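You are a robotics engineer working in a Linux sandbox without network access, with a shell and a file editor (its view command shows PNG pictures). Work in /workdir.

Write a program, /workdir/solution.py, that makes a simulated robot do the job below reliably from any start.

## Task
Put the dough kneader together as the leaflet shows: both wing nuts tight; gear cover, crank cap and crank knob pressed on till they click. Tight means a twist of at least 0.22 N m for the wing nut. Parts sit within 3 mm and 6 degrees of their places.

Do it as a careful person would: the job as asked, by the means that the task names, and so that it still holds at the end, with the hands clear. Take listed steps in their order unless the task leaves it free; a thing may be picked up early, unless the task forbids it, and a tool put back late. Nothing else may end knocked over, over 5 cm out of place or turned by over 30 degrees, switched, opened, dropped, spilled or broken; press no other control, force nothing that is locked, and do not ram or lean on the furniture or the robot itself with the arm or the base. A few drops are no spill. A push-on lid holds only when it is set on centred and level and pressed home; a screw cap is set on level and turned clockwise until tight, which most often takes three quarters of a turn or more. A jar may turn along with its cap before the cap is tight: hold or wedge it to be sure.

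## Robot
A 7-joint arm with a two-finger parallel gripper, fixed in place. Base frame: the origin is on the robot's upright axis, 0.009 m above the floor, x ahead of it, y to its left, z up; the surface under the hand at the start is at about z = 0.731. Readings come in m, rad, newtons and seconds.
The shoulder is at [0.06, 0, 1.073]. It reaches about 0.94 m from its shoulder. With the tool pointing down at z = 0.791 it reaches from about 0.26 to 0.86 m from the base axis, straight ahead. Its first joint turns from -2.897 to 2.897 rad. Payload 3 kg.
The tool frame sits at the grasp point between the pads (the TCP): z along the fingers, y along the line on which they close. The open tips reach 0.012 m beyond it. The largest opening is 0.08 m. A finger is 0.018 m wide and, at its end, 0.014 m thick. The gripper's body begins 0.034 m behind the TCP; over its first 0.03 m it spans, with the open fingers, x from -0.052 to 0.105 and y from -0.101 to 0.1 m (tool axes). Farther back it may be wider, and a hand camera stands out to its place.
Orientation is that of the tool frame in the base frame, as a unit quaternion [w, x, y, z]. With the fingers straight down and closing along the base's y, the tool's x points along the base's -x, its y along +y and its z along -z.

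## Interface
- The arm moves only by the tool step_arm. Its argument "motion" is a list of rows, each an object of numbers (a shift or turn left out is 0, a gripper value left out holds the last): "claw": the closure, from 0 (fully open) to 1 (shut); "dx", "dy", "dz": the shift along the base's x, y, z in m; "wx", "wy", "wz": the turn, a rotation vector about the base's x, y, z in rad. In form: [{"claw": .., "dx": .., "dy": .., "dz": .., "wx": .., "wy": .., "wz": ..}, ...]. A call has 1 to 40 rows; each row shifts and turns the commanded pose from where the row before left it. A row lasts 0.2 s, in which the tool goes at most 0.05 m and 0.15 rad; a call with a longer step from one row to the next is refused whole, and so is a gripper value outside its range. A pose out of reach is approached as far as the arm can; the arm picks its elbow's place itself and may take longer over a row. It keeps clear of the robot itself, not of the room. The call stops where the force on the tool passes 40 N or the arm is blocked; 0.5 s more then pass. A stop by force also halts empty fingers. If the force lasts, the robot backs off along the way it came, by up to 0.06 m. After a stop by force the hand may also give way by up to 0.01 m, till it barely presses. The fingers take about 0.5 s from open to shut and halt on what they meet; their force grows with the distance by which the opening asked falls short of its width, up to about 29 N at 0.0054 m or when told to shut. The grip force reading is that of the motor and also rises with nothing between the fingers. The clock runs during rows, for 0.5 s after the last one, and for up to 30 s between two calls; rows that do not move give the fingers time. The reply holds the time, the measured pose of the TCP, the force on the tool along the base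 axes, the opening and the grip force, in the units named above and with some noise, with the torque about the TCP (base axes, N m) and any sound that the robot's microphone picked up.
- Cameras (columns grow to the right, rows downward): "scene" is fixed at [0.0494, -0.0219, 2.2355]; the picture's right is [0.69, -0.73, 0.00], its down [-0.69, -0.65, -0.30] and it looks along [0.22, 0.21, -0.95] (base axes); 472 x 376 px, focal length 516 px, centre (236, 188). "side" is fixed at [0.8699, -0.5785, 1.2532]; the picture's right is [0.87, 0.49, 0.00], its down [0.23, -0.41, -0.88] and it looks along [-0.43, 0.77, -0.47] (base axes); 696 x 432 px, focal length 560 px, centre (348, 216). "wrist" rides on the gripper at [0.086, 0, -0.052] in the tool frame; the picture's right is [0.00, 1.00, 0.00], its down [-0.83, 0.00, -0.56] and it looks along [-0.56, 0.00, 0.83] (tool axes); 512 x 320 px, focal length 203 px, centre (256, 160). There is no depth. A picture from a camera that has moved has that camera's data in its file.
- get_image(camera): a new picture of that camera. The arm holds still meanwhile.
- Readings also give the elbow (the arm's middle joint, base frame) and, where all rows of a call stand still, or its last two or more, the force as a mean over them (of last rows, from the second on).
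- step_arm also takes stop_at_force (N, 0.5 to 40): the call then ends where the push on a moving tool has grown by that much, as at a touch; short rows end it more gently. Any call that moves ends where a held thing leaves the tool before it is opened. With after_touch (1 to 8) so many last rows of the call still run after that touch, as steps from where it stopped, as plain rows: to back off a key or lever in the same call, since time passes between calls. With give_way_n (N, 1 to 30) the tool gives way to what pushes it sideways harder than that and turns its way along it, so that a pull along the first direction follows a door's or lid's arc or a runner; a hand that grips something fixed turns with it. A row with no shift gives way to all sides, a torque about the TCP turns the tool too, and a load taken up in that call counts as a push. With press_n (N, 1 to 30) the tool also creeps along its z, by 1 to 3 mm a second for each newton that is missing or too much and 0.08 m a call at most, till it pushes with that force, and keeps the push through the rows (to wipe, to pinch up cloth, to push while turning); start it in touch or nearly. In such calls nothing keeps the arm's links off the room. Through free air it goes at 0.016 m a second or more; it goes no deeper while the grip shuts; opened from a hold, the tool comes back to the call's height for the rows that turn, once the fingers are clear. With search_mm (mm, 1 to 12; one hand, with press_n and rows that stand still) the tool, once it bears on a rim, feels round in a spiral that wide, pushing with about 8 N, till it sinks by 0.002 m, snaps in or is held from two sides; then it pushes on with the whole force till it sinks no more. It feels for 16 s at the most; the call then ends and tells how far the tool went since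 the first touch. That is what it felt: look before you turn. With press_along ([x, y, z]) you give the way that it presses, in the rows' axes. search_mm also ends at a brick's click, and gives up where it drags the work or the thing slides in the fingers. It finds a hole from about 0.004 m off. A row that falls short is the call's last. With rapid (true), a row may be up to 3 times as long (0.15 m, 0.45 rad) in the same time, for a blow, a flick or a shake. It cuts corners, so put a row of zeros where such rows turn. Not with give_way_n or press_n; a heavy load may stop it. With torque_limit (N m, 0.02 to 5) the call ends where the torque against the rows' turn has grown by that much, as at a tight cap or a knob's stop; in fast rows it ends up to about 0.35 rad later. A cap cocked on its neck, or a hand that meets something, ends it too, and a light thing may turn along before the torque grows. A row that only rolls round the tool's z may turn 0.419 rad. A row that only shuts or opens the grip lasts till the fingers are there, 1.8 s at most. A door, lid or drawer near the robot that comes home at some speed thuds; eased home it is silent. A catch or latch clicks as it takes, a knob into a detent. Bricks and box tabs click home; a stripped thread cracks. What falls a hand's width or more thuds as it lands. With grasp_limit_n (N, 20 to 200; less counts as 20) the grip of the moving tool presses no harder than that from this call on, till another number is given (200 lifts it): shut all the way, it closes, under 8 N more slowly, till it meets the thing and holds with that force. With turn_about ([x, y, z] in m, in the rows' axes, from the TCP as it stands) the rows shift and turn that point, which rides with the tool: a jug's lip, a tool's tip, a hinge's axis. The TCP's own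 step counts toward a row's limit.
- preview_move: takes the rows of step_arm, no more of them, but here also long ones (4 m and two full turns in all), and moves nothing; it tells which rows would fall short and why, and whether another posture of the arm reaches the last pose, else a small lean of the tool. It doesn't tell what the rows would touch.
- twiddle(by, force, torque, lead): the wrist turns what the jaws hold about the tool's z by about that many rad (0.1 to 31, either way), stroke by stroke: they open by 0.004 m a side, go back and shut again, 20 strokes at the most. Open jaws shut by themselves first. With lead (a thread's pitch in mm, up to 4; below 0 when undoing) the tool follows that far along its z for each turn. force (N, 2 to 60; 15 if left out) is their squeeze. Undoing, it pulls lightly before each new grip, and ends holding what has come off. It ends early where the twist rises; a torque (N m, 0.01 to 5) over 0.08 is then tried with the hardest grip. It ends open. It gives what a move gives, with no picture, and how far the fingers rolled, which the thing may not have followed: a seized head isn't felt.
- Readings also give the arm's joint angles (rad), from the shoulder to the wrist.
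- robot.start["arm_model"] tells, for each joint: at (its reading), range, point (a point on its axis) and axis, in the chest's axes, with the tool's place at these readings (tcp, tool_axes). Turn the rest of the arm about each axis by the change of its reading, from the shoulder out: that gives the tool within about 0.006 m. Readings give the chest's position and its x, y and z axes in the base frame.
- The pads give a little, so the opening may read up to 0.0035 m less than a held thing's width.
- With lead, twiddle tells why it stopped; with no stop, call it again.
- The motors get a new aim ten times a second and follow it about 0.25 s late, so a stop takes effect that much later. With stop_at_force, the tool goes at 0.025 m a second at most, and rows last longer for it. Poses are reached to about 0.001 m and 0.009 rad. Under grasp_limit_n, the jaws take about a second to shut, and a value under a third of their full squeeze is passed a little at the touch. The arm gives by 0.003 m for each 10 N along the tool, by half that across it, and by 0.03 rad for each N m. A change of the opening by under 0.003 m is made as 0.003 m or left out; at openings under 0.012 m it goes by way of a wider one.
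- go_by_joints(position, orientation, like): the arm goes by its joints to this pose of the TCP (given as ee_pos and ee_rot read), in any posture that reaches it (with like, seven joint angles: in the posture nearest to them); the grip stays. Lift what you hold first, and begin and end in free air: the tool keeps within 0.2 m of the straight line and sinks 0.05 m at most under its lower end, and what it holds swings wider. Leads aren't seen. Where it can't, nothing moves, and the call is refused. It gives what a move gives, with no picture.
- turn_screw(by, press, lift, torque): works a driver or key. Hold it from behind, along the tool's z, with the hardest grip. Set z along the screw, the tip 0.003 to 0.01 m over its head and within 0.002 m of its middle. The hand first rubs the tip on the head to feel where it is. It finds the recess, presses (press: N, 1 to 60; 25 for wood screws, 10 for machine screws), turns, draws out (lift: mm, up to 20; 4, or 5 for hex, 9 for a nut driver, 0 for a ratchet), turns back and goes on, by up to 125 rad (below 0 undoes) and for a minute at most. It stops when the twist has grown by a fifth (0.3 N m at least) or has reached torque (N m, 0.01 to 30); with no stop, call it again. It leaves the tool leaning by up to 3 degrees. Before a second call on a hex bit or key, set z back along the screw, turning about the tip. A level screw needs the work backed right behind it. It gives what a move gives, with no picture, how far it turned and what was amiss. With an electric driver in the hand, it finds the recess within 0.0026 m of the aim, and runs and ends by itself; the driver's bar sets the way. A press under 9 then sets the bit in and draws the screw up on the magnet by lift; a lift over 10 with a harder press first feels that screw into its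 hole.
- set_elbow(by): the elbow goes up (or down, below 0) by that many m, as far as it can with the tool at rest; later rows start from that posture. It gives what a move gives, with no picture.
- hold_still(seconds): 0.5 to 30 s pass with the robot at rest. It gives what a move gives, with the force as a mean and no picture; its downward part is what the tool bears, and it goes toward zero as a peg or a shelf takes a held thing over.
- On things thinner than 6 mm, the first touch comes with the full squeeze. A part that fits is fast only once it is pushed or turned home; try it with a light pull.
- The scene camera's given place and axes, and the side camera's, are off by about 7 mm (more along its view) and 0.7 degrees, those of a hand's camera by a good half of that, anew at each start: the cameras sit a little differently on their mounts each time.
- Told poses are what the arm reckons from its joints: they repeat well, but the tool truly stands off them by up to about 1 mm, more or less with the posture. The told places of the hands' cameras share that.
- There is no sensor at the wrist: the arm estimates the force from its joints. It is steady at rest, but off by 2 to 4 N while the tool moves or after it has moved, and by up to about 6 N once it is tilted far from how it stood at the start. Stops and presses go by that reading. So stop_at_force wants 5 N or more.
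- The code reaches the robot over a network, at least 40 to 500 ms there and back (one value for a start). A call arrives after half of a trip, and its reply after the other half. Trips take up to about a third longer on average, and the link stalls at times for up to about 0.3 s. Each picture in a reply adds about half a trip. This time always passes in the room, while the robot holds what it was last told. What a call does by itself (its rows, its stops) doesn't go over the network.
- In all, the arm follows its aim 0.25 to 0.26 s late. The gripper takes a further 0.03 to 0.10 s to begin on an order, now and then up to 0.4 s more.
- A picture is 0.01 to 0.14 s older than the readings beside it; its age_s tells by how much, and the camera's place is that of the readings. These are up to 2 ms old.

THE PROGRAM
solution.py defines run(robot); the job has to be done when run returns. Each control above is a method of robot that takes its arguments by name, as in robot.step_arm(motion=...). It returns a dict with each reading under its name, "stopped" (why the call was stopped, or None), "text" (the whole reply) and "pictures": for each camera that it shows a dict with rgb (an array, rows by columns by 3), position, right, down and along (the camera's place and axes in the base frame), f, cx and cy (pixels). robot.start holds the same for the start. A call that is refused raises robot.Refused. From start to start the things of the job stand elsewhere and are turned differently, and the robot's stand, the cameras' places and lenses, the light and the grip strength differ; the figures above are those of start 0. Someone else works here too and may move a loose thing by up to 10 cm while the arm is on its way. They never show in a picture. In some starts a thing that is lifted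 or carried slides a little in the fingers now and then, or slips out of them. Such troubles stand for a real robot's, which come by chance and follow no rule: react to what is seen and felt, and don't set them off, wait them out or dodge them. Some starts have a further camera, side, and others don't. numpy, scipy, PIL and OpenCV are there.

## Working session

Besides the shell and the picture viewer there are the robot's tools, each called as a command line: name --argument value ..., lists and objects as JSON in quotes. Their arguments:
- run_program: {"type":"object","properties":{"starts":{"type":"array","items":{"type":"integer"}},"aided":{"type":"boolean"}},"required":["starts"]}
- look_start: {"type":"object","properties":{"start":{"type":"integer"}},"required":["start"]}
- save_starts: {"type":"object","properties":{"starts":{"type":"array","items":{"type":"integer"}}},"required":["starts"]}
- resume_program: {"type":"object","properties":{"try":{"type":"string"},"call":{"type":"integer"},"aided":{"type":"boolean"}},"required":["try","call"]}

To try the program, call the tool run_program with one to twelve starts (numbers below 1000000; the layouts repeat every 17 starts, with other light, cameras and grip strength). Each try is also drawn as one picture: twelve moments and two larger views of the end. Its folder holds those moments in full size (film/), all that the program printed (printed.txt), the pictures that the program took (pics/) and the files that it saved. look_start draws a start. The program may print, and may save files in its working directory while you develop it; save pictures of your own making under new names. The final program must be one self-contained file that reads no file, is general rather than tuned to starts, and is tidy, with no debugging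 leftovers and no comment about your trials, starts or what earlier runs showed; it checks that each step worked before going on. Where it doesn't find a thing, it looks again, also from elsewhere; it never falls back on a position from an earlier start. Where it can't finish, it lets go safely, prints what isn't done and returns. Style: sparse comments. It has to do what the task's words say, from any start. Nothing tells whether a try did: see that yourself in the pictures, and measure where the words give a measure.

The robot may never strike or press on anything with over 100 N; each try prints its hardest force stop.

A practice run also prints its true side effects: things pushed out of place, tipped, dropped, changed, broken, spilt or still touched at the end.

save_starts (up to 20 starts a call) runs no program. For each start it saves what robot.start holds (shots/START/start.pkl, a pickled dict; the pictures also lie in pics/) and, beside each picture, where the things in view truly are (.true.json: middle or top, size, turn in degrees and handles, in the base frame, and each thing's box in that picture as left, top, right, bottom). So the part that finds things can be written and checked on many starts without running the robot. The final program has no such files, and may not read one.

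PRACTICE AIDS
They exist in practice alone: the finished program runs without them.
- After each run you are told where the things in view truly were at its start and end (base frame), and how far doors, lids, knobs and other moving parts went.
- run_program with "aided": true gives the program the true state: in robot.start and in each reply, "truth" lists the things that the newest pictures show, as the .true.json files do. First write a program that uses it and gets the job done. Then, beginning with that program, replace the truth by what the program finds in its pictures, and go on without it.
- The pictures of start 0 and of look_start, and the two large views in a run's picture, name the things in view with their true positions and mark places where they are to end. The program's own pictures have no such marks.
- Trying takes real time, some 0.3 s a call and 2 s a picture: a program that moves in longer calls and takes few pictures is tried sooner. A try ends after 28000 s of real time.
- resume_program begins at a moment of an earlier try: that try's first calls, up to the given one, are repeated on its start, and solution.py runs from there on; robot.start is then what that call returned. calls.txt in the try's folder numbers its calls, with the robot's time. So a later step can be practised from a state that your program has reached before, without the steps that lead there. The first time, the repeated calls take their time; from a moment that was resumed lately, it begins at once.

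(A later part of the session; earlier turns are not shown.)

View /workdir/tmp/a.png

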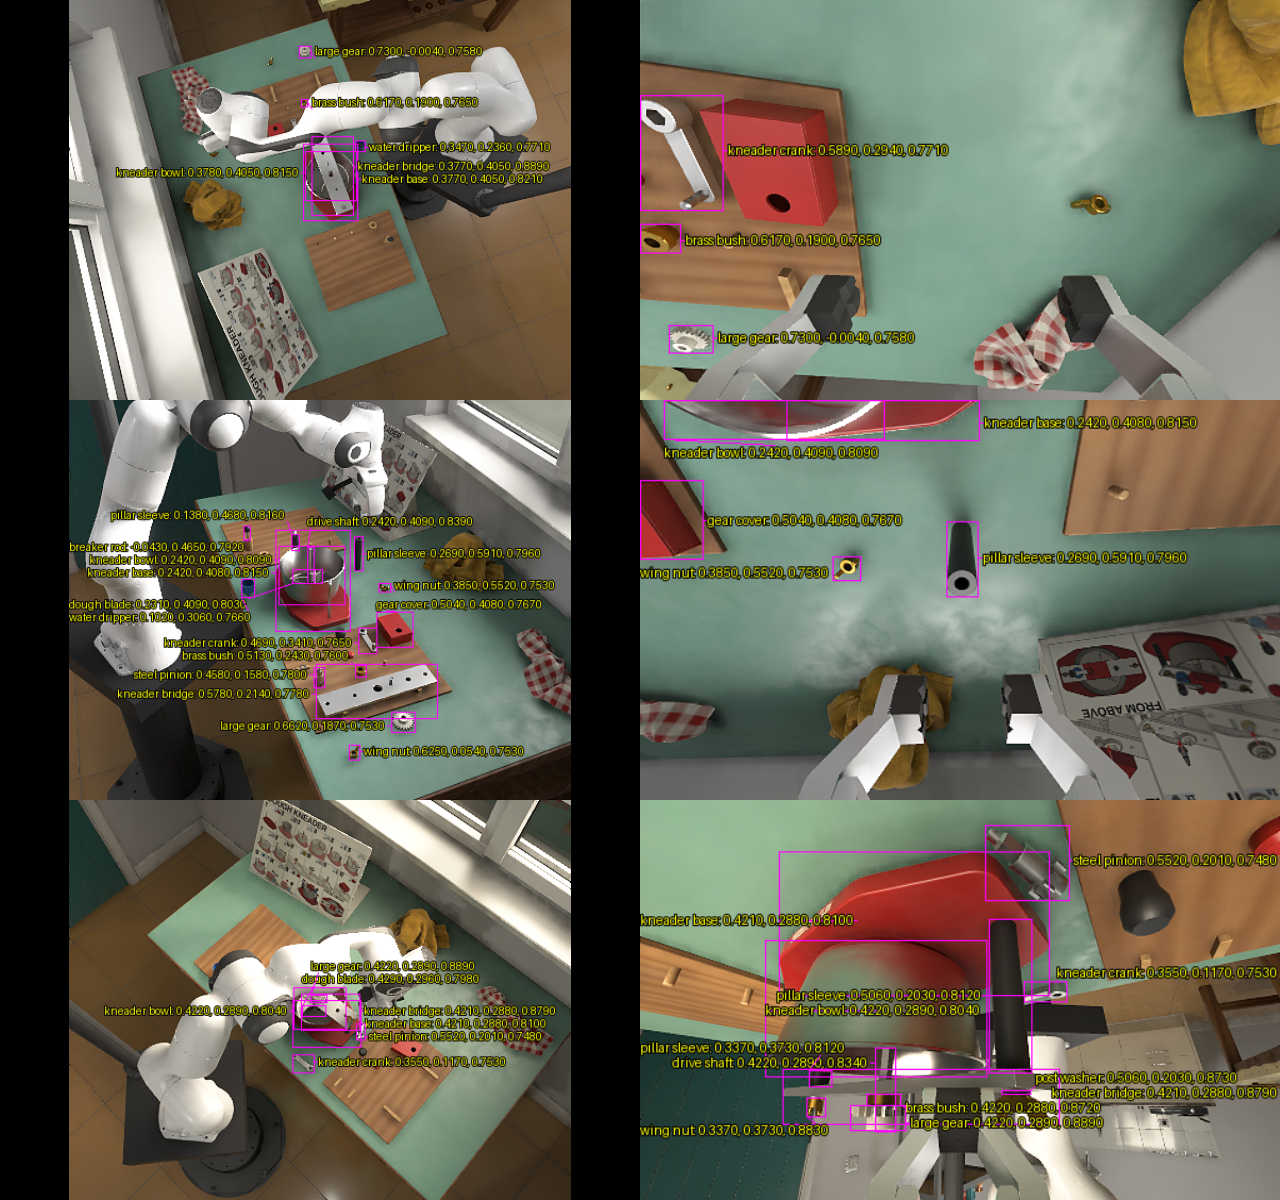

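run_program --starts '[93,99,102]'

```text
start 93: the program ran to its end; ended at 3035 s after 1377 calls; force stops 0; side effects: kn gear on the floor; picture: runs/037_start93/film.png
truly, at the start (base frame, m): kneader base middle [0.377, 0.405, 0.821], turned -39.0 degrees; kneader bowl middle [0.157, 0.677, 0.803], turned -41.0 degrees; drive shaft middle [0.214, 0.529, 0.822], turned -41.0 degrees; dough blade middle [0.022, 0.529, 0.782], turned -129.0 degrees; pillar sleeve middle [0.299, 0.628, 0.81], turned -41.0 degrees; pillar sleeve middle [0.256, 0.578, 0.81], turned -41.0 degrees; kneader bridge middle [0.668, 0.145, 0.784], turned 49.0 degrees; post washer middle [0.443, 0.167, 0.766], turned -41.0 degrees; post washer middle [0.485, 0.131, 0.766], turned -41.0 degrees; brass bush middle [0.609, 0.183, 0.765], turned -41.0 degrees; large gear middle [0.781, 0.447, 0.758], turned 16.0 degrees; steel pinion middle [0.378, 0.147, 0.778], turned 147.0 degrees; kneader crank middle [0.58, 0.287, 0.771], turned -41.0 degrees; breaker rod middle [0.093, 0.488, 0.798], turned -41.0 degrees; water dripper middle [0.347, 0.236, 0.771], turned 165.0 degrees; wing nut middle [0.523, 0.108, 0.766], turned 103.0 degrees
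truly, at the end (base frame, m): kneader base middle [0.377, 0.405, 0.821], turned -40.0 degrees; kneader bowl middle [0.378, 0.406, 0.815], turned -93.0 degrees; drive shaft middle [0.378, 0.406, 0.844], turned -43.0 degrees; dough blade middle [0.368, 0.407, 0.808], turned -161.0 degrees; pillar sleeve middle [0.284, 0.482, 0.822], turned -36.0 degrees; pillar sleeve middle [0.469, 0.329, 0.822], turned -7.0 degrees; kneader bridge middle [0.377, 0.405, 0.889], turned -39.0 degrees; post washer middle [0.285, 0.481, 0.883], turned 44.0 degrees; post washer middle [0.469, 0.329, 0.883], turned -137.0 degrees; brass bush middle [0.377, 0.406, 0.882], turned -51.0 degrees; large gear middle [1.409, -1.129, 0.018], turned 126.0 degrees; steel pinion middle [0.378, 0.147, 0.778], turned 147.0 degrees; kneader crank middle [0.371, 0.376, 0.903], turned -103.0 degrees; breaker rod middle [0.093, 0.488, 0.798], turned -41.0 degrees; water dripper middle [0.347, 0.236, 0.771], turned 165.0 degrees; wing nut middle [0.284, 0.481, 0.893], turned 148.0 degrees
Stopped: the gear is nowhere to be seen.
Not fitted: gear, pinion, cover, dripper, rod, crank, knob, cap

start 99: the program ran to its end; ended at 2012 s after 1077 calls; force stops 0; side effects: none; picture: runs/037_start99/film.png
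truly, at the start (base frame, m): kneader base middle [0.242, 0.408, 0.815], turned -30.0 degrees; kneader bowl middle [-0.01, 0.661, 0.797], turned -32.0 degrees; drive shaft middle [0.07, 0.524, 0.817], turned -32.0 degrees; dough blade middle [-0.183, 0.519, 0.777], turned -140.0 degrees; pillar sleeve middle [0.138, 0.634, 0.804], turned -32.0 degrees; pillar sleeve middle [0.104, 0.579, 0.804], turned -32.0 degrees; kneader bridge middle [0.578, 0.214, 0.778], turned 58.0 degrees; post washer middle [0.352, 0.201, 0.76], turned -32.0 degrees; post washer middle [0.399, 0.172, 0.76], turned -32.0 degrees; brass bush middle [0.513, 0.243, 0.76], turned -32.0 degrees; large gear middle [0.662, 0.187, 0.753], turned 59.0 degrees; steel pinion middle [0.458, 0.158, 0.78], turned -122.0 degrees; kneader crank middle [0.469, 0.341, 0.765], turned -32.0 degrees; breaker rod middle [-0.043, 0.465, 0.792], turned -32.0 degrees; water dripper middle [0.102, 0.306, 0.766], turned -74.0 degrees; wing nut middle [0.228, 0.265, 0.753], turned 139.0 degrees
truly, at the end (base frame, m): kneader base middle [0.242, 0.408, 0.815], turned -30.0 degrees; kneader bowl middle [0.241, 0.409, 0.809], turned -33.0 degrees; drive shaft middle [0.241, 0.409, 0.839], turned -31.0 degrees; dough blade middle [0.231, 0.408, 0.803], turned -152.0 degrees; pillar sleeve middle [0.373, 0.531, 0.796], turned -99.0 degrees; pillar sleeve middle [0.138, 0.468, 0.816], turned -26.0 degrees; kneader bridge middle [0.578, 0.214, 0.778], turned 58.0 degrees; brass bush middle [0.513, 0.243, 0.76], turned -32.0 degrees; large gear middle [0.662, 0.187, 0.753], turned 59.0 degrees; steel pinion middle [0.458, 0.158, 0.78], turned -122.0 degrees; kneader crank middle [0.469, 0.341, 0.765], turned -32.0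 degrees; breaker rod middle [-0.043, 0.464, 0.792], turned -32.0 degrees; water dripper middle [0.102, 0.306, 0.766], turned -74.0 degrees; wing nut middle [0.624, 0.054, 0.753], turned 91.0 degrees; wing nut middle [0.616, 0.504, 0.753], turned -22.0 degrees; gear cover middle [0.504, 0.408, 0.767], turned -32.0 degrees
Stopped: the sleeve could not be fitted.
Not fitted: sleeve, sleeve, bridge, washer, washer, nut, nut, bush, gear, pinion, cover, dripper, rod, crank, knob, cap

start 102: the program ran to its end; ended at 2275 s after 1046 calls; force stops 0; side effects: none; picture: runs/037_start102/film.png
truly, at the start (base frame, m): kneader base middle [0.422, 0.288, 0.81], turned -45.0 degrees; kneader bowl middle [0.219, 0.653, 0.792], turned 132.0 degrees; drive shaft middle [0.285, 0.436, 0.812], turned -49.0 degrees; dough blade middle [0.028, 0.505, 0.772], turned 132.0 degrees; pillar sleeve middle [0.384, 0.521, 0.8], turned -49.0 degrees; pillar sleeve middle [0.335, 0.479, 0.8], turned -49.0 degrees; kneader bridge middle [0.677, -0.012, 0.774], turned 41.0 degrees; post washer middle [0.458, 0.044, 0.756], turned -49.0 degrees; post washer middle [0.494, 0.002, 0.756], turned -49.0 degrees; brass bush middle [0.624, 0.035, 0.755], turned -49.0 degrees; large gear middle [0.84, 0.206, 0.748], turned -123.0 degrees; steel pinion middle [0.587, 0.143, 0.776], turned -78.0 degrees; kneader crank middle [0.355, 0.117, 0.753], turned 136.0 degrees; breaker rod middle [0.16, 0.414, 0.788], turned -49.0 degrees; water dripper middle [0.105, 0.458, 0.769], turned 4.0 degrees; wing nut middle [0.498, -0.075, 0.75], turned 22.0 degrees
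truly, at the end (base frame, m): kneader base middle [0.421, 0.288, 0.81], turned -45.0 degrees; kneader bowl middle [0.421, 0.289, 0.804], turned 125.0 degrees; drive shaft middle [0.421, 0.29, 0.834], turned -87.0 degrees; dough blade middle [0.426, 0.299, 0.798], turned 93.0 degrees; pillar sleeve middle [0.506, 0.202, 0.812], turned -41.0 degrees; pillar sleeve middle [0.338, 0.373, 0.812], turned -4.0 degrees; kneader bridge middle [0.422, 0.288, 0.879], turned -45.0 degrees; post washer middle [0.337, 0.373, 0.873], turned 62.0 degrees; post washer middle [0.506, 0.202, 0.873], turned -129.0 degrees; brass bush middle [0.422, 0.289, 0.872], turned -22.0 degrees; large gear middle [0.421, 0.29, 0.889], turned -29.0 degrees; steel pinion middle [0.445, 0.264, 0.901], turned -45.0 degrees; kneader crank middle [0.467, 0.242, 0.92], turned -45.0 degrees; breaker rod middle [0.383, 0.329, 0.848], turned -25.0 degrees; water dripper middle [0.475, 0.235, 0.878], turned 43.0 degrees; wing nut middle [0.337, 0.373, 0.883], turned 140.0 degrees
The kneader is put together.
```

```bash
cd /workdir && ls && ls runs | tail -20 && for s in 93 99 102; do echo == $s; grep -E 'STEP|TROUBLE|FAILED' runs/037_start$s/log.txt | cut -c1-170; done
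```

```text
__pycache__
bak
build.sh
dev
pics
runs
shots
solution.py
src
start0
tmp
035_start86
035_start87
035_start88
035_start89
035_start90
036_start100
036_start101
036_start102
036_start91
036_start92
036_start93
036_start94
036_start95
036_start96
036_start97
036_start98
036_start99
037_start102
037_start93
037_start99
== 93
TROUBLE the part slipped out of the fingers heard: thud | stopped in row 23: the held thing left the tool; the commanded pose is now the measured one
TROUBLE the fingers missed the part 
STEP 0 bowl None
STEP 1 shaft None
STEP 2 blade None
STEP 3 sleeve None
STEP 4 sleeve None
TROUBLE the part slipped out of the fingers stopped in row 9: the held thing left the tool; the commanded pose is now the measured one
TROUBLE the part slipped out of the fingers stopped in row 7: the held thing left the tool; the commanded pose is now the measured one
STEP 5 bridge None
STEP 6 washer None
STEP 7 washer None
STEP 8 nut None
STEP 9 nut None
STEP 10 bush None
STEP 11 gear None
TROUBLE the gear does not sit right 
TROUBLE the gear can't be taken as it lies 
TROUBLE the part slipped out of the fingers heard: thud | stopped in row 20: the held thing left the tool; the commanded pose is now the measured one
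TROUBLE the gear is nowhere to be seen 
FAILED
== 99
STEP 0 bowl None
STEP 1 shaft None
STEP 2 blade None
STEP 3 sleeve None
TROUBLE the sleeve does not sit right 
TROUBLE the sleeve does not go in 
TROUBLE the sleeve does not go in 
TROUBLE the sleeve does not go in 
TROUBLE the sleeve does not go in 
TROUBLE the sleeve does not go in 
TROUBLE the sleeve does not go in 
TROUBLE the sleeve does not go in 
FAILED
== 102
STEP 0 bowl None
STEP 1 shaft None
STEP 2 blade None
STEP 3 sleeve None
STEP 4 sleeve None
STEP 5 bridge None
STEP 6 washer None
STEP 7 washer None
STEP 8 nut None
STEP 9 nut None
STEP 10 bush None
STEP 11 gear None
STEP 12 pinion None
STEP 13 cover None
STEP 14 dripper None
STEP 15 rod None
STEP 16 crank None
STEP 17 knob None
STEP 18 cap None
STEP 19 align None
```

```bash
cd /workdir && wc -l src/* && cat src/i_job.py
```

```text
   129 src/a_base.py
   138 src/b_shapes.py
   150 src/c_parts.py
   170 src/d_vision.py
   245 src/e_find.py
   227 src/f_arm.py
   293 src/g_bench.py
   342 src/h_handle.py
   385 src/i_job.py
  2079 total


# ---------------------------------------------------------------- the job

class Seat:
    """Where a part goes on the base (mm). It meets its mate at the height entry above that, is pushed
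    from the height snug on and let go at the height loose. rub: the circle and turn that work it in."""

    def __init__(self, name, x, z, entry, mate, snug=1.5, loose=0.0, push=8, rub=(1.2, 0.25), clicks=False):
        self.name, self.mate, self.push, self.rub, self.clicks = name, mate, push, rub, clicks
        self.place, self.entry, self.snug, self.loose = vec(x, 0, z) * MM, entry * MM, snug * MM, loose * MM
        self.toll = 0

    def near(self, other):
        return other is not None and abs(other.place[0] - self.place[0]) < 0.05

    def ways(self):
        """Where the hand can't follow it down, a part is let go just inside its entry."""
        short = copy.copy(self)
        short.loose = max(self.loose, self.entry / 2, self.entry - 0.025)
        short.snug, short.push, short.clicks, short.toll = short.loose + 2 * MM, 0, False, 10
        return [self] if self.loose or self.name in ("bowl", "bridge") else [self, short]


STEPS = [
    Seat("bowl", 0, DECK, 5, "base", snug=2.6, rub=(2.5, 0)),
    Seat("shaft", 0, 30, 20, "bowl"),
    Seat("blade", 0, 34, 105.5, "shaft", snug=48, loose=46, push=0, rub=(1, 0.2)),
    *[Seat("sleeve", x, DECK, POST_TOP - DECK, "base") for x in (-POST_X, POST_X)],
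    Seat("bridge", 0, 125, POST_TOP - 125, "base", push=12, rub=(1.2, 0.008)),
    *[Seat("washer", x, BRIDGE_TOP, 9.6, "base", snug=8.2, loose=5.5, push=0) for x in (-POST_X, POST_X)],
    *[Seat("nut", x, 134.6, 8, "base", snug=9, loose=7.5, push=5) for x in (-POST_X, POST_X)],
    Seat("bush", 0, 125, 35, "shaft", snug=6.5, push=30),
    Seat("gear", 0, 141, 19, "shaft", rub=(0.8, 0.2)),
    Seat("pinion", PIN_X, BRIDGE_TOP, 21.5, "gear", rub=(0.6, 0.3)),
    Seat("cover", 0, BRIDGE_TOP, 19, "pinion", snug=4, push=30, rub=(1, 0.03), clicks=True),
    Seat("dripper", DRIPPER_X, 117.5, 15.5, "bridge", snug=2.5),
    Seat("rod", ROD_X, 68.3, 64.7, "bridge"),
    Seat("crank", PIN_X, 170, 20, "pinion", snug=2.5, rub=(0.8, 0.15)),
    # These two share a step. The knob goes first, as pressing it would lever the cap off.
    Seat("knob", PIN_X + CRANK_ARM, 178, 20, "crank", snug=6, push=30, clicks=True),
    Seat("cap", PIN_X, 183.5, 7, "crank", snug=3.8, push=30, clicks=True),
]


def spiral(k):
    return 0.45 * MM * np.sqrt(k) * heading(2.4 * k)


class Job(Handler):
    reviewed = None

    def nominal(self, seat):
        return self.base.T @ pose(seat.place)

    def goals(self, seat):
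        """The poses in which the part sits right, and how far its mate's top stands off them."""
        bridge, mate = self.part("bridge"), self.part(seat.mate)
        T = self.nominal(seat)
        if bridge and mate is not self.base:
            T = at_level(standing(apply(bridge.T, seat.place * (1, 0, 0)), yaw_of(bridge.T)), T[2, 3])
        offset, period = np.zeros(3), KINDS[seat.name].period or TURN / 24
        if mate is not None:
            turned = yaw_of(inv(T) @ mate.T)
            if seat.mate == "shaft":
                offset = (apply(mate.T, 0.13 * UP) - T[:3, 3]) * (1, 1, 0)
            elif seat.name == "knob":
                T = mate.T @ shift(CRANK_ARM * MM, 0, 8 * MM)
            elif seat.name in ("shaft", "crank", "cap"):
                T[:2, 3] = apply(mate.T, UP * dict(bowl=25, pinion=50, crank=17)[seat.mate] * MM)[:2]
            if seat.name in ("blade", "gear", "crank"):
                T = T @ spin(wrap(turned, TURN / 6))
            elif seat.name == "pinion":
                T = T @ spin(-2.2 * wrap(turned, mate.kind.period))
        period = np.pi if seat.name in HEXES else period
        return [T @ spin(angle) for angle in np.arange(0, TURN - 0.01, period)], offset

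    def review(self, seat, *things):
        """Looks closely at a seat and corrects the poses of the base, the bridge and these things."""
        top = apply(self.nominal(seat), UP * SHAPES[seat.name].bounds[1, 2])
        views = self.circle(top)
        T, edges = fit(self.base.kind.shape, self.base.T, self.seeing(views, self.base), (3, 3, 1, 0, 0, 2),
                       (4, 2.5, 1.5, 1, 0.7))
        log('  review base', show(inv(self.base.T) @ T), '%.2f' % edges)
        if edges > 0.45:
            self.move(self.base, T)
        else:
            self.locate(self.base)
            views = self.circle(apply(self.nominal(seat), UP * SHAPES[seat.name].bounds[1, 2]))
        bridge = self.part("bridge")
        if bridge:
            bridge.T, _ = fit(bridge.kind.shape, bridge.T, self.seeing(views, bridge), (1, 1, 0, 0, 0, 0.5))
            log('  review bridge', show(inv(self.base.T) @ bridge.T))
        for thing in dict.fromkeys(things):
            if thing not in (None, self.base) and (thing is not bridge or seat.name == "bridge"):
                kind = thing.kind
                self.seeing(views, thing)
                T, thing.merit = refine(kind, thing.T, views, 3)
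                T = levelled(kind, T, views)
                if kind.name == seat.name or thing.merit > 0.6 and norm((T - thing.T)[:3, 3]) < 3 * MM:
                    thing.T = keyed(kind, T, views) if kind.name == "pinion" else T
                log('  review', kind.name, show(inv(self.base.T) @ thing.T), '%.2f' % thing.merit)
        self.reviewed = seat

    def handy(self, thing, points):
        goals = [(standing(self.base.T[:3, 3] + 0.2 * UP, yaw), 0) for yaw in (0, 2, 4)]
        grasp, direct = self.choose_grasp(thing, goals, points)
        return direct and grasp.hold[2, 2] > 0.98

    def gather(self):
        """Moves the parts that will be hard to take, or are not upright, while there is room for it."""
        order = [seat.name for seat in STEPS]
        to_come = [apply(self.nominal(seat), SHAPES[seat.name].cloud) for seat in STEPS]
        for thing in (thing for thing in self.things if thing.kind.name not in ("base", "bowl", *TIPPY)):
            turn = order.index(thing.kind.name)
            earlier = [other for other in self.things if other.kind.name in order[:turn]]
            by_then = thinned(np.vstack([self.obstacles(thing, *earlier)] + to_come[:turn]))
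            for _ in range(7):
                if thing.T is None or not thing.fallen and self.handy(thing, by_then):
                    break
                try:
                    if not self.held:
                        self.locate(thing)
                        if self.handy(thing, by_then):
                            break
                        self.seize(thing, [])
                    if self.held:
                        self.put_down(thinned(np.vstack([self.obstacles()] + to_come)))
                except Trouble as trouble:
                    self.recover(trouble)

    def height(self, goal):
        return (self.arm.hand @ self.hold)[2, 3] - goal[2, 3]

    def rub(self, circle, turn, rows=24):
        """Works the part about its place under a light push."""
        centre = self.arm.aim @ self.hold
        path = [pose(heading(0.9 * k) * circle * size) @ centre @ spin(turn * size * np.sin(0.4 * k)) @ inv(self.hold)
                for k, size in enumerate(np.sqrt(abs(np.sin(np.arange(rows + 1) * np.pi / rows))))]
        self.arm.follow(path + path[-1:] * 2, press_n=5, press_along=[0, 0, -1])

    def hover(self, seat):
        """Brings the load over its seat; gives the way of seating it and the pose to aim for."""
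        arm = self.arm
        for doubtful in (True, False):
            points = self.obstacles()
            ways = [((way, goal), way.toll - 2 * (seat.name == "nut") * roll_of(goal @ inv(self.hold))
                     + self.strain(points, shift(z=way.loose) @ goal @ inv(self.hold), arm.width + 0.01))
                    for way in seat.ways() for goal in self.goals(seat)[0]]
            way, goal = min(ways, key=second)[0]
            self.travel(shift(z=seat.entry + 0.025) @ goal @ inv(self.hold))
            if self.in_place(self.part("bridge") or self.base, self.track()) or not doubtful:
                return way, goal
            self.review(seat, self.part(seat.mate))

    def insert(self, seat, goal):
        """Lowers the part onto its seat, feeling round where it catches."""
        arm, offset = self.arm, self.goals(seat)[1]

        def aimed(height, miss=np.zeros(3)):
            lead = offset * ramp(height, seat.entry - 0.022, seat.entry - 0.006)
            return pose(miss + lead) @ goal @ shift(z=height) @ inv(self.hold)

        tips = np.outer((1, -1), (POST_X * MM * (seat.name == "bridge"), 0, 0))
        arm.settle(aimed(seat.entry + 3 * MM), apply(self.hold, tips))
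        self.track()
        arm.settle(aimed(seat.entry + 3 * MM), apply(self.hold, tips))
        log('  settled', show(inv(goal) @ arm.hand @ self.hold), offset * 1000)
        centre, misses, deepest = np.zeros(3), 0, seat.entry
        for _ in range(9):
            heights = [self.height(goal)]
            while heights[-1] > seat.loose - 2 * MM:
                heights.append(heights[-1] - (5 if seat.loose + 0.01 < heights[-1] < seat.entry - 0.018 else 2) * MM)
            miss = centre + spiral(misses)
            arm.follow([aimed(max(z, seat.loose - 2 * MM), miss) for z in heights + heights[-1:]], stop_at_force=7)
            log('  lower', _, show(inv(goal) @ arm.hand @ self.hold), arm.force, extra(arm)[:40])
            if self.height(goal) > seat.snug and misses % 2 == 0:
                self.rub(seat.rub[0] * MM * (1 + misses / 12), seat.rub[1])
                log('  rub', show(inv(goal) @ arm.hand @ self.hold), arm.force, extra(arm))
            elif seat.push > 20 and 0 < self.height(goal) - seat.snug < 2.5 * MM:
                arm.press(18)
                log('  firm', show(inv(goal) @ arm.hand @ self.hold), arm.force, extra(arm))
            if self.height(goal) < seat.snug or misses % 2 == 1:
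                self.track()
            if self.height(goal) < seat.snug or arm.clicked:
                return
            misses += 1
            if self.height(goal) < deepest - 3 * MM:
                centre, misses, deepest = miss, 0, self.height(goal)
            lifted = self.height(goal) + 2 * MM
            arm.follow([aimed(lifted, miss)] * 2 + [aimed(lifted, centre + spiral(misses))] * 2)
        arm.line(aimed(seat.entry + 0.02), 5 * MM)
        raise Trouble(f"the {seat.name} does not go in")

    def push_home(self, seat, goal):
        arm = self.arm
        if seat.name == "bridge":
            self.rub(seat.rub[0] * MM, seat.rub[1])
        elif seat.name in ("gear", "crank"):
            askew = wrap(yaw_of(inv(self.base.T) @ arm.hand @ self.hold), np.pi)
            arm.line(arm.aim @ self.hold @ spin(-askew) @ inv(self.hold), torque_limit=0.5)
        for force in (12, 18, 24, 30) if seat.push > 20 else [seat.push]:
            if force and not arm.clicked and (seat.clicks or force < 13 or self.height(goal) > 0.5 * MM):
                arm.press(force)
                log('  press', force, show(inv(goal) @ arm.hand @ self.hold), arm.force, extra(arm))

    def thumb(self, thing, opening=0.0):
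        """Presses on the top of a part with the fingertips; True if it clicks."""
        arm, points = self.arm, self.obstacles(thing)
        place = vec(*apply(thing.T, UP * thing.kind.shape.bounds[1, 2])[:2], thing.top[2] + 17 * MM)
        hand = min((standing(place, yaw_of(self.base.T) + k * TURN / 4) for k in range(4)),
                   key=lambda T: self.strain(points, T, opening))
        self.travel(shift(z=0.025) @ hand, opening)
        arm.clicked = False
        arm.settle(hand)
        arm.rise(-0.01, 2 * MM, stop_at_force=7)
        for force in (20, 30, 30):
            if not arm.clicked:
                arm.press(force, 10)
                log('  thumb', force, show(inv(hand) @ arm.hand), arm.force, extra(arm))
        arm.ease()
        arm.withdraw(0.04)
        return arm.clicked

    def align_crank(self):
        """Pressing turns the crank a little; the fingers close in on its knob to bring it back in line."""
        arm, knob, seat = self.arm, self.part("knob"), STEPS[-2]
        for _ in range(3):
            self.review(seat, knob)
            place = apply(self.nominal(seat), UP * 27 * MM)
            if abs(apply(inv(self.base.T), knob.middle)[1]) < 1.2 * MM:
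                return
            hand = min((standing(place, yaw_of(self.base.T) + yaw) for yaw in (0, np.pi)),
                       key=lambda T: self.strain(self.obstacles(), T, 0.06))
            self.travel(shift(z=0.03) @ hand, 0.06)
            arm.settle(hand)
            for opening in (44, 39, 34, 30.5, 26.5, 50):
                arm.jaws(opening * MM)
            arm.withdraw(0.04)

    def reseat(self):
        """After a pop, presses the clipped parts till one of them clicks."""
        for _ in range(3):
            if self.arm.popped:
                self.arm.popped = False
                if not any(self.thumb(thing) for thing in map(self.part, ("cap", "cover", "knob")) if thing):
                    print("A pop was heard, but nothing clicked when pressed again.")

    def watch_nut(self, nut, seat):
        """The height of the nut above its seat."""
        bridge, view = self.part("bridge"), self.arm.look()
        T, _ = fit(bridge.kind.shape, bridge.T, self.seeing([view], bridge), (1, 1, 0, 0, 0, 0.5))
        self.move(self.base, T @ inv(bridge.T) @ self.base.T)
        self.seeing([view], nut)
        nut.T, edges = max((fit(nut.kind.shape, shift(z=z * MM) @ nut.T @ spin(angle), [view], (0.2, 0.2, 2, 0, 0, 20))
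                            for z in (0, -1) for angle in np.arange(10) * np.pi / 10), key=second)
        log('   nut', show(inv(self.nominal(seat)) @ nut.T), '%.2f' % edges)
        if edges < 0.3:
            raise Trouble("the nut came off its post")
        return nut.T[2, 3] - self.nominal(seat)[2, 3]

    def roll(self, angle, step, **options):
        count = int(np.ceil(abs(angle) / step))
        path = [self.arm.aim @ spin(angle * min(k / count, 1)) for k in range(1, count + 2)]
        return self.arm.follow(path, **options)

    def tighten(self, seat):
        """Starts the held nut, spins it down by its wings and twists it tight."""
        arm, nut = self.arm, self.held
        self.roll(STROKE[1] + 0.1 - roll_of(arm.aim), 0.14, press_n=5)
        nut.T, nut.fitted = at_level(self.nominal(seat), (arm.hand @ self.hold)[2, 3]), True
        self.held, arm.loaded = None, False
        for _ in range(30):
            arm.follow([arm.hand] * 2, 0.05)
            self.roll(2.2 - roll_of(arm.aim), 0.4, rapid=True)
            gap = self.watch_nut(nut, seat)
            roll = STROKE[0] - (STROKE[0] - roll_of(nut.T) + 0.2) % np.pi
            hand = standing(nut.T[:3, 3] + 15 * MM * UP, bearing(nut.T[:3, 3]) + roll)
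            arm.follow(swing(arm.aim, hand, 0.005, 0.4) + [hand] * 2, rapid=True)
            arm.trust(0.6)
            angle = max(STROKE[1] - roll, -np.pi - 0.4)
            if gap > 1.2 * MM:
                arm.follow([hand] * 2, 0.019)
                self.roll(angle, 0.4, rapid=True, torque_limit=0.45)
            else:
                arm.follow([hand] * 4, 0)
                if not self.roll(angle, 0.1, torque_limit=0.4):
                    self.roll(-0.12, 0.04)
                twist = arm.torque[2]
                log('   twist', arm.torque, arm.force, extra(arm))
                arm.jaws(0.05)
                log('   open', arm.torque)
                if twist - arm.torque[2] > 0.33:
                    nut.T = standing(nut.T[:3, 3], yaw_of(arm.hand) + 0.45)
                    return arm.rise(0.03)
        arm.rise(0.03)
        raise Lost("the nut does not get tight")

    def recover(self, trouble):
        """Notes where a load was lost."""
        log('TROUBLE', trouble, extra(self.arm))
        if isinstance(trouble, Lost):
            raise trouble
        thing = self.held
        if thing and not self.arm.loaded:
            thing.T, self.held = self.arm.hand @ self.hold, None
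            thing.T, thing.merit, thing.fallen = self.grounded(thing), 0, True
            thing.leads = [(self.nominal(seat), 1) for seat in STEPS if seat.name == thing.kind.name
                           and norm((self.nominal(seat) - thing.T)[:2, 3]) < 0.015]
            self.arm.line(reachable(shift(z=0.04) @ self.arm.aim))
        self.reviewed = None

    def attempt(self, seat, thing, following):
        if not seat.near(self.reviewed):
            self.review(seat, self.part(seat.mate))
        if not self.held:
            self.fetch(thing, [(shift(z=way.loose) @ goal, way.toll)
                               for way in seat.ways() for goal in self.goals(seat)[0]])
        way, goal = self.hover(seat)
        self.arm.clicked = False
        self.insert(way, goal)
        self.push_home(way, goal)
        if seat.name == "nut":
            self.tighten(seat)
        else:
            self.let_go()
            thing.leads, thing.T, thing.fitted = [(thing.T, 1)], goal, True
        if seat.clicks and not self.arm.clicked:
            self.thumb(thing)
        self.review(seat, thing, self.part(following.mate) if seat.near(following) else None)
        if seat.name == "bush" and (thing.T - goal)[2, 3] > 1.2 * MM:
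            self.thumb(thing, 0.016)
            self.review(seat, thing, self.part(seat.mate))
        seen = self.sits_right(seat, thing)
        if not (self.arm.clicked if seat.clicks else seen or seat.name == "nut"):
            raise Trouble(f"the {seat.name} does not sit right")

    def sits_right(self, seat, thing):
        """The crank is judged at its hub, since its arm sags within the play of the pinion."""
        spot, cloud = thing.kind.middle, thing.kind.shape.cloud
        if seat.name == "crank":
            spot, cloud = np.zeros(3), cloud[norm(cloud) < 0.022]
        miss = apply(thing.T, spot) - apply(self.goals(seat)[0][0], spot)
        cant = norm(np.cross(tilt_of(inv(thing.T)), cloud - spot)).max()
        log('  PLACED', seat.name, miss * 1000, np.degrees(norm(tilt_of(thing.T))), thing.merit)
        return thing.merit > 0.5 and max(norm(miss), cant) < 3 * MM

    def mount(self, seat, following=None):
        thing = self.part(seat.name, fitted=False)
        for _ in range(8):
            try:
                return self.attempt(seat, thing, following)
            except Trouble as trouble:
                thing.fallen, thing.fitted = thing.fallen or thing.fitted, False
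                self.recover(trouble)
        raise Lost(f"the {seat.name} could not be fitted")

    def retire(self):
        """Sets down what is still held and takes the hand clear."""
        if self.held and self.arm.loaded:
            self.put_down(self.obstacles())
        self.arm.line(reachable(shift(z=0.06) @ self.arm.aim))


def run(robot):
    job, to_do = Job(robot), list(STEPS)
    try:
        job.survey()
        log(save_state(job, 'survey'))
        job.gather()
        while to_do:
            log('STEP', len(STEPS) - len(to_do), to_do[0].name, save_state(job, len(STEPS) - len(to_do) - 1))
            job.mount(*to_do[:2])
            job.reseat()
            to_do.pop(0)
        log('STEP 19 align', save_state(job, 18))
        job.align_crank()
        job.reseat()
    except (Trouble, robot.Refused) as trouble:
        print(f"Stopped: {trouble}.")
        log('FAILED\n', trouble)
    with contextlib.suppress(Trouble, robot.Refused):
        job.retire()
    print("Not fitted: " + ", ".join(seat.name for seat in to_do) if to_do else "The kneader is put together.")
    log('' if to_do else 'ALL DONE')
```

```bash
cd /workdir && cat src/g_bench.py
```

```text
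# ---------------------------------------------------------------- finding the things

SURE, LIKELY = 0.88, 0.72
SURVEY = ((0, .1), (-.2, .12), (-.42, .1), (-.48, -.1), (-.3, -.16), (-.12, -.16), (.06, -.16), (.24, -.16),
          (.45, -.15), (.52, .04), (.32, 0), (.16, .02), (.22, .27), (.42, .25))


class Thing:
    def __init__(self, kind):
        self.kind, self.T, self.merit = kind, None, 0
        self.fitted = self.fallen = False
        self.leads, self.not_at, self.misses, self.set_downs = [], [], [], 0

    @property
    def middle(self):
        return apply(self.T, self.kind.middle)

    @property
    def cloud(self):
        return apply(self.T, self.kind.shape.cloud)

    @property
    def top(self):
        return vec(*self.middle[:2], self.cloud[:, 2].max())


def overview(place, height=0.3):
    r = radius(place)
    out = r - np.clip(r - 0.05, 0.25, 0.61)
    return viewing(place, bearing(place), np.arctan2(out, height) - 0.597, np.hypot(out, height))


def thinned(points):
    points = points[np.argsort(-points[:, 2])]
    cells = np.floor(points / (3 * MM, 3 * MM, 8 * MM)) @ (1e7, 1e3, 1)
    return points[np.unique(cells, return_index=True)[1]]


class Bench:
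    """Knows where the things are and moves the hand between them."""

    def __init__(self, robot):
        self.arm = Arm(robot)
        self.things = [Thing(kind) for kind in KINDS.values()
                       for _ in range(2 if kind.name in ("sleeve", "nut", "washer") else 1)]
        self.base, self.held = self.things[0], None
        self.hold = self.pinch = np.eye(4)
        self.felt, self.props, self.doubted = np.zeros((0, 3)), [], np.zeros(3)
        self.table = self.stations = self.ground = None

    def part(self, name, fitted=True):
        return next((thing for thing in self.things
                     if thing.kind.name == name and (thing.fitted == fitted or thing is self.base)), None)

    def lying(self, *but):
        return [thing for thing in self.things if thing.T is not None and thing is not self.held and thing not in but]

    def obstacles(self, *but):
        clouds = [thing.cloud for thing in self.lying(*but)]
        return thinned(np.vstack([self.felt, self.ground.fence] + self.props + clouds))

    def skyline(self):
        return max(thing.top[2] for thing in self.lying())

    def seeing(self, views, *things):
        """The views, told what may hide these things in them."""
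        for view in views:
            view.covers = [(other.kind.shape, other.T) for other in self.lying(*things)]
            if self.held and self.held not in things:
                view.covers.append((self.held.kind.shape, view.hand @ self.hold))
        return views

    def bulk(self, opening=None):
        """Boxes round the hand and what it holds."""
        boxes = np.r_[hand_boxes(self.arm.width), finger_boxes(opening or self.arm.width)]
        if self.held:
            load = apply(self.hold, self.held.kind.shape.cloud)
            boxes = np.r_[boxes, [(load.min(0), load.max(0))]]
        return boxes

    def mind_forearm(self, points, T):
        """Makes sure that the forearm will be clear when the hand goes on to T."""
        if T[2, 2] < 0.9 or Forearm(T, self.arm.elbow).room(points, self.table) < 0.015:
            self.arm.raise_elbow()
        log('   forearm %.0f' % (1000 * Forearm(T, self.arm.elbow).room(points, self.table))) if Forearm(T, self.arm.elbow).room(points, self.table) < 0.03 else 0
        if Forearm(T, self.arm.elbow).room(points, self.table) < 4 * MM:
            raise Trouble("the forearm has no room")

    def travel(self, T, opening=None):
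        """Goes up as far as need be, across and down to T; by touch where the way down is tight."""
        arm, points, boxes = self.arm, self.obstacles(), self.bulk(opening)

        def clear(hand, boxes=BODY):
            return (room(points, hand, boxes) > 0.015 and leeway(points, hand, self.table + 0.04) > 0.015
                    and lowest(hand, BODY) > self.table + 0.06)

        far = norm((T - arm.aim)[:2, 3]) > 0.12
        floor = 0.02 + (self.skyline() if far else self.table)
        for top in max(arm.aim[2, 3], T[2, 3]) + np.arange(0, 0.4, 0.01):
            ends = reachable(at_level(arm.aim, top)), reachable(at_level(T, top))
            if (min(lowest(end, boxes) for end in ends) > floor
                    and all(clear(hand, boxes) for hand in swing(*ends, 0.025, 0.2))):
                break
        stride, turn = (0.035, 0.13) if self.held else (0.06, 0.3)
        low = [ends[1], *itertools.takewhile(clear, straight(ends[1], T, 0.01))][-1]
        near = reachable(at_level(T, min(top, low[2, 3] + 0.04)))
        path = straight(arm.aim, ends[0], 0.03) + [ends[0]] + swing(*ends, stride, turn) + [ends[1]]
        path += straight(ends[1], near, 0.025) + straight(near, low, 0.01) + [low] * 2
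        done = arm.follow(list(map(reachable, path)), opening, rapid=not self.held)
        if done:
            self.mind_forearm(points, T)
        if done and not alike(low, T, 1 * MM, 0.01):
            log('   tight', show(inv(T) @ low))
            done = arm.line(T, 4 * MM, stop_at_force=12)
        log('   travel stopped', extra(arm), show(inv(T) @ arm.hand), arm.joints) if not done else 0
        if not done and not alike(arm.hand, T, 0.01, 0.05):
            raise Trouble("the arm was stopped on its way")
        arm.trust(0.3)

    def look_from(self, T):
        """A picture from well above the things."""
        self.arm.follow(swing(self.arm.aim, T, 0.08, 0.33) + [T] * 3, 0.08, rapid=True)
        self.arm.raise_elbow()
        return self.arm.look()

    def circle(self, place):
        """Close pictures from three sides of a place."""
        arm, points, views = self.arm, self.obstacles(), []
        if abs(arm.joints[2]) > 1.6 and not self.held:
            way = bearing(self.base.middle)
            self.travel(at_level(standing(SHOULDER + 0.59 * heading(way), way), self.table + 0.32))
            log('  untwist', arm.joints)
            arm.untwist()
            log('  untwisted', arm.joints, extra(arm))
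        opening = None if self.held else 0.08
        rolls = (-1.2, 0, 1.2) if radius(place) > 0.81 else (-1.3, 0.8, 2.9)
        for roll in rolls[::1 if roll_of(arm.aim) < rolls[1] else -1]:
            for rise in np.arange(0.04, 0.3, 0.01):
                hand = reachable(standing(place + UP * rise, bearing(place) + roll))
                if (room(points, hand, self.bulk(opening)) > 0.02 and hand[2, 3] > self.table + 0.07
                        and leeway(points, hand, self.table) > 0.02):
                    break
            self.travel(hand, opening)
            views.append(arm.look())
        arm.raise_elbow()
        return views

    def plausible(self, thing, T):
        """Whether the thing can lie at T: on something, and not inside another thing."""
        cloud, middle = apply(T, thing.kind.shape.cloud[::3]), apply(T, thing.kind.middle)
        buried = max((other.kind.shape.hides(apply(inv(other.T), cloud), apply(inv(other.T), middle + UP)).mean()
                      for other in self.lying(thing)), default=0)
        highest = 0.2 if thing.fallen and norm((middle - self.base.middle)[:2]) < 0.15 else 0.026
        return (-8 * MM < cloud[:, 2].min() - self.table < highest and buried < 0.9
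                and not self.ground.at(self.ground.foreign, middle))

    def places(self, thing, views, rest):
        """Where the thing's tint shows: on the table, the base or, after a fall, the bridge."""
        grids, bridge = [self.ground.grid], self.part("bridge")
        if thing.fallen:
            grids += [level_grid(self.base.T @ shift(z=z * MM), (-0.15, 0.15), (-half, half), Ground.CELL)
                      for z, half in [(DECK, 0.09)] + [(BRIDGE_TOP, 0.04)] * bool(bridge)]
        places, merits = map(np.concatenate, zip(*[likely_places(thing.kind, views, grid, rest) for grid in grids]))
        return [place for place in places[np.argsort(-merits)] if not self.ground.at(self.ground.foreign, place)
                and all(norm((place - other)[:2]) > 0.02 for other in thing.not_at)]

    def search(self, thing, views):
        """The poses in which the views may show the thing, with their merits, best first."""
        kind, leads = thing.kind, []
        self.seeing(views, thing)
        for rests, tries in ((kind.rests[:1], 30), (kind.rests[1:], 5)):
            for place in self.places(thing, views, rests[0])[:tries] if rests else []:
                if leads and leads[0][1] > SURE:
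                    break
                T, merit = max((identify(kind, place, views, rest) for rest in rests), key=second)
                if merit > 0.5 and self.plausible(thing, T):
                    leads = sorted(leads + [(T, merit)], key=second, reverse=True)
        return leads[:3]

    def look_over(self, places):
        """Pictures from above of these places on the table."""
        height = max(0.3, self.skyline() - self.table + 0.15)
        self.arm.line(reachable(at_level(self.arm.aim, max(self.arm.aim[2, 3], self.table + height - 0.1))), 0.03)
        return [self.look_from(overview(place, height)) for place in places]

    def survey(self):
        """Finds the base, the seat of the camera and then all the parts."""
        arm, base = self.arm, self.base
        views = [View(picture, np.eye(4), 0.08 if name == "wrist" else None)
                 for name, picture in arm.robot.start["pictures"].items()]
        grid = level_grid(shift(z=0.74), (-0.3, 0.95), (-0.9, 0.9), 0.01)
        for place in likely_places(base.kind, views, grid)[0][:3]:
            views = [self.look_from(viewing(place, bearing(place) + roll, lean, 0.36))
                     for roll, lean in ((-1.5, -0.1), (0, -0.2), (1.5, -0.1), (3, -0.3))]
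            place = [*likely_places(base.kind, views, grid)[0], place][0]
            base.T, base.merit = identify(base.kind, place, views, np.eye(4))
            log('base', show(base.T), base.merit)
            if base.merit > 0.5:
                break
        else:
            raise Trouble("the base is nowhere to be seen")
        facing = bearing(place) - np.pi / 2
        base.T = standing(base.T[:3, 3], facing + wrap(yaw_of(base.T) - facing, np.pi))
        self.table = base.T[2, 3]
        self.stations = apply(base.T, at_height(SURVEY, 0))
        self.take_stock(views + self.look_over(self.stations))
        for thing in self.things:
            if thing.merit < SURE:
                with contextlib.suppress(Trouble):
                    self.locate(thing)
        self.note_props()

    def note_props(self):
        """The pegs and bars on which parts stand stay behind on the boards."""
        for thing in self.lying():
            if thing.kind.name in PROPS and thing.T[2, 3] > self.table + 5 * MM and thing.T[2, 2] > 0.98:
                yaw = yaw_of(thing.T if thing.kind.period else self.base.T)
                self.props.append(apply(standing(thing.T[:3, 3], yaw), PROPS[thing.kind.name].cloud))

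    def take_stock(self, views):
        base = self.base
        base.T = calibrate(self.arm.seat, base.kind.shape, base.T, views)
        self.table, self.ground = base.T[2, 3], Ground(base.T)
        for thing in self.things[1:]:
            (thing.T, thing.merit), *thing.leads = self.search(thing, views) or [(None, 0)]
            log(thing.kind.name, thing.T is not None and show(inv(base.T) @ thing.T), '%.2f' % thing.merit)
            if thing.kind.name == "cover":
                self.ground.chart(self.seeing(views))

    def examine(self, thing, views):
        """The thing's pose and merit in close views of the place where it should be."""
        kind = thing.kind
        self.seeing(views, thing)
        T, merit = refine(kind, thing.T, views, 6)
        log('  closeup', kind.name, show(inv(thing.T) @ T), '%.2f' % merit)
        if merit < SURE or T[2, 2] < 0.99 or thing.fallen:
            place = vec(*thing.middle[:2], max(self.table, thing.cloud[:, 2].min() - 8 * MM))
            tries = [(T, merit)] + [identify(kind, place, views, rest) for rest in kind.rests]
            best = max(tries, key=second)[1]
            enough = np.clip(0.8, best - 0.2, best)
            T, merit = max(tries, key=lambda found: (found[1] >= enough, evidence(kind, found[0], views)))
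            log('  rescan', kind.name, show(inv(self.base.T) @ T), '%.2f' % merit, np.array([m for _, m in tries]))
        T = levelled(kind, T, views)
        return keyed(kind, T, views) if kind.name in HEXES else T, merit

    def confirm(self, thing):
        """How well close pictures show the thing about where it is thought to be."""
        for _ in range(2):
            T, merit = self.examine(thing, self.circle(thing.top))
            if merit < 0.55 or not self.plausible(thing, T):
                break
            moved = norm(apply(T, thing.kind.middle) - thing.middle)
            self.move(thing, T)
            if moved < 0.015:
                return merit
        return 0

    def locate(self, thing):
        """Looks closely at a thing, and further and further round if it has gone.
        A faint sighting counts for more the longer no better one turns up."""
        rounds = [self.stations + 0.02 * k * heading(2 * k) for k in (1, 2, 3)]
        leads, thing.leads, best = thing.leads, [], (None, 0)
        if thing.T is not None:
            leads = [(thing.T, thing.merit)] * bool(thing.merit) + leads
            rounds.insert(0, at_height(thing.middle[:2] + polygon(0.09, 4, bearing(thing.middle)), self.table))
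        for searches, places in enumerate([None] + rounds):
            if searches:
                leads = self.search(thing, self.look_over(places))
                log('  searched', thing.kind.name, [(show(inv(self.base.T) @ T), '%.2f' % m) for T, m in leads])
            for T, _ in leads:
                self.move(thing, T)
                merit = self.confirm(thing)
                best = max(best, (thing.T, merit), key=second)
                if merit > LIKELY:
                    break
                thing.not_at += [thing.middle] * (searches > 1)
            if best[1] > LIKELY - 0.04 * searches:
                thing.merit = best[1]
                return self.move(thing, best[0])
        thing.not_at = []
        raise Lost(f"the {thing.kind.name} is nowhere to be seen")

    def move(self, thing, T):
        """Notes a new pose; what is fitted moves with the base."""
        if thing is self.base:
            T = standing(T[:3, 3], yaw_of(thing.T) + wrap(yaw_of(T) - yaw_of(thing.T), np.pi))
            self.table = T[2, 3]
            for part in self.things:
                if part.fitted:
                    part.T = T @ inv(thing.T) @ part.T
        thing.T = T
```

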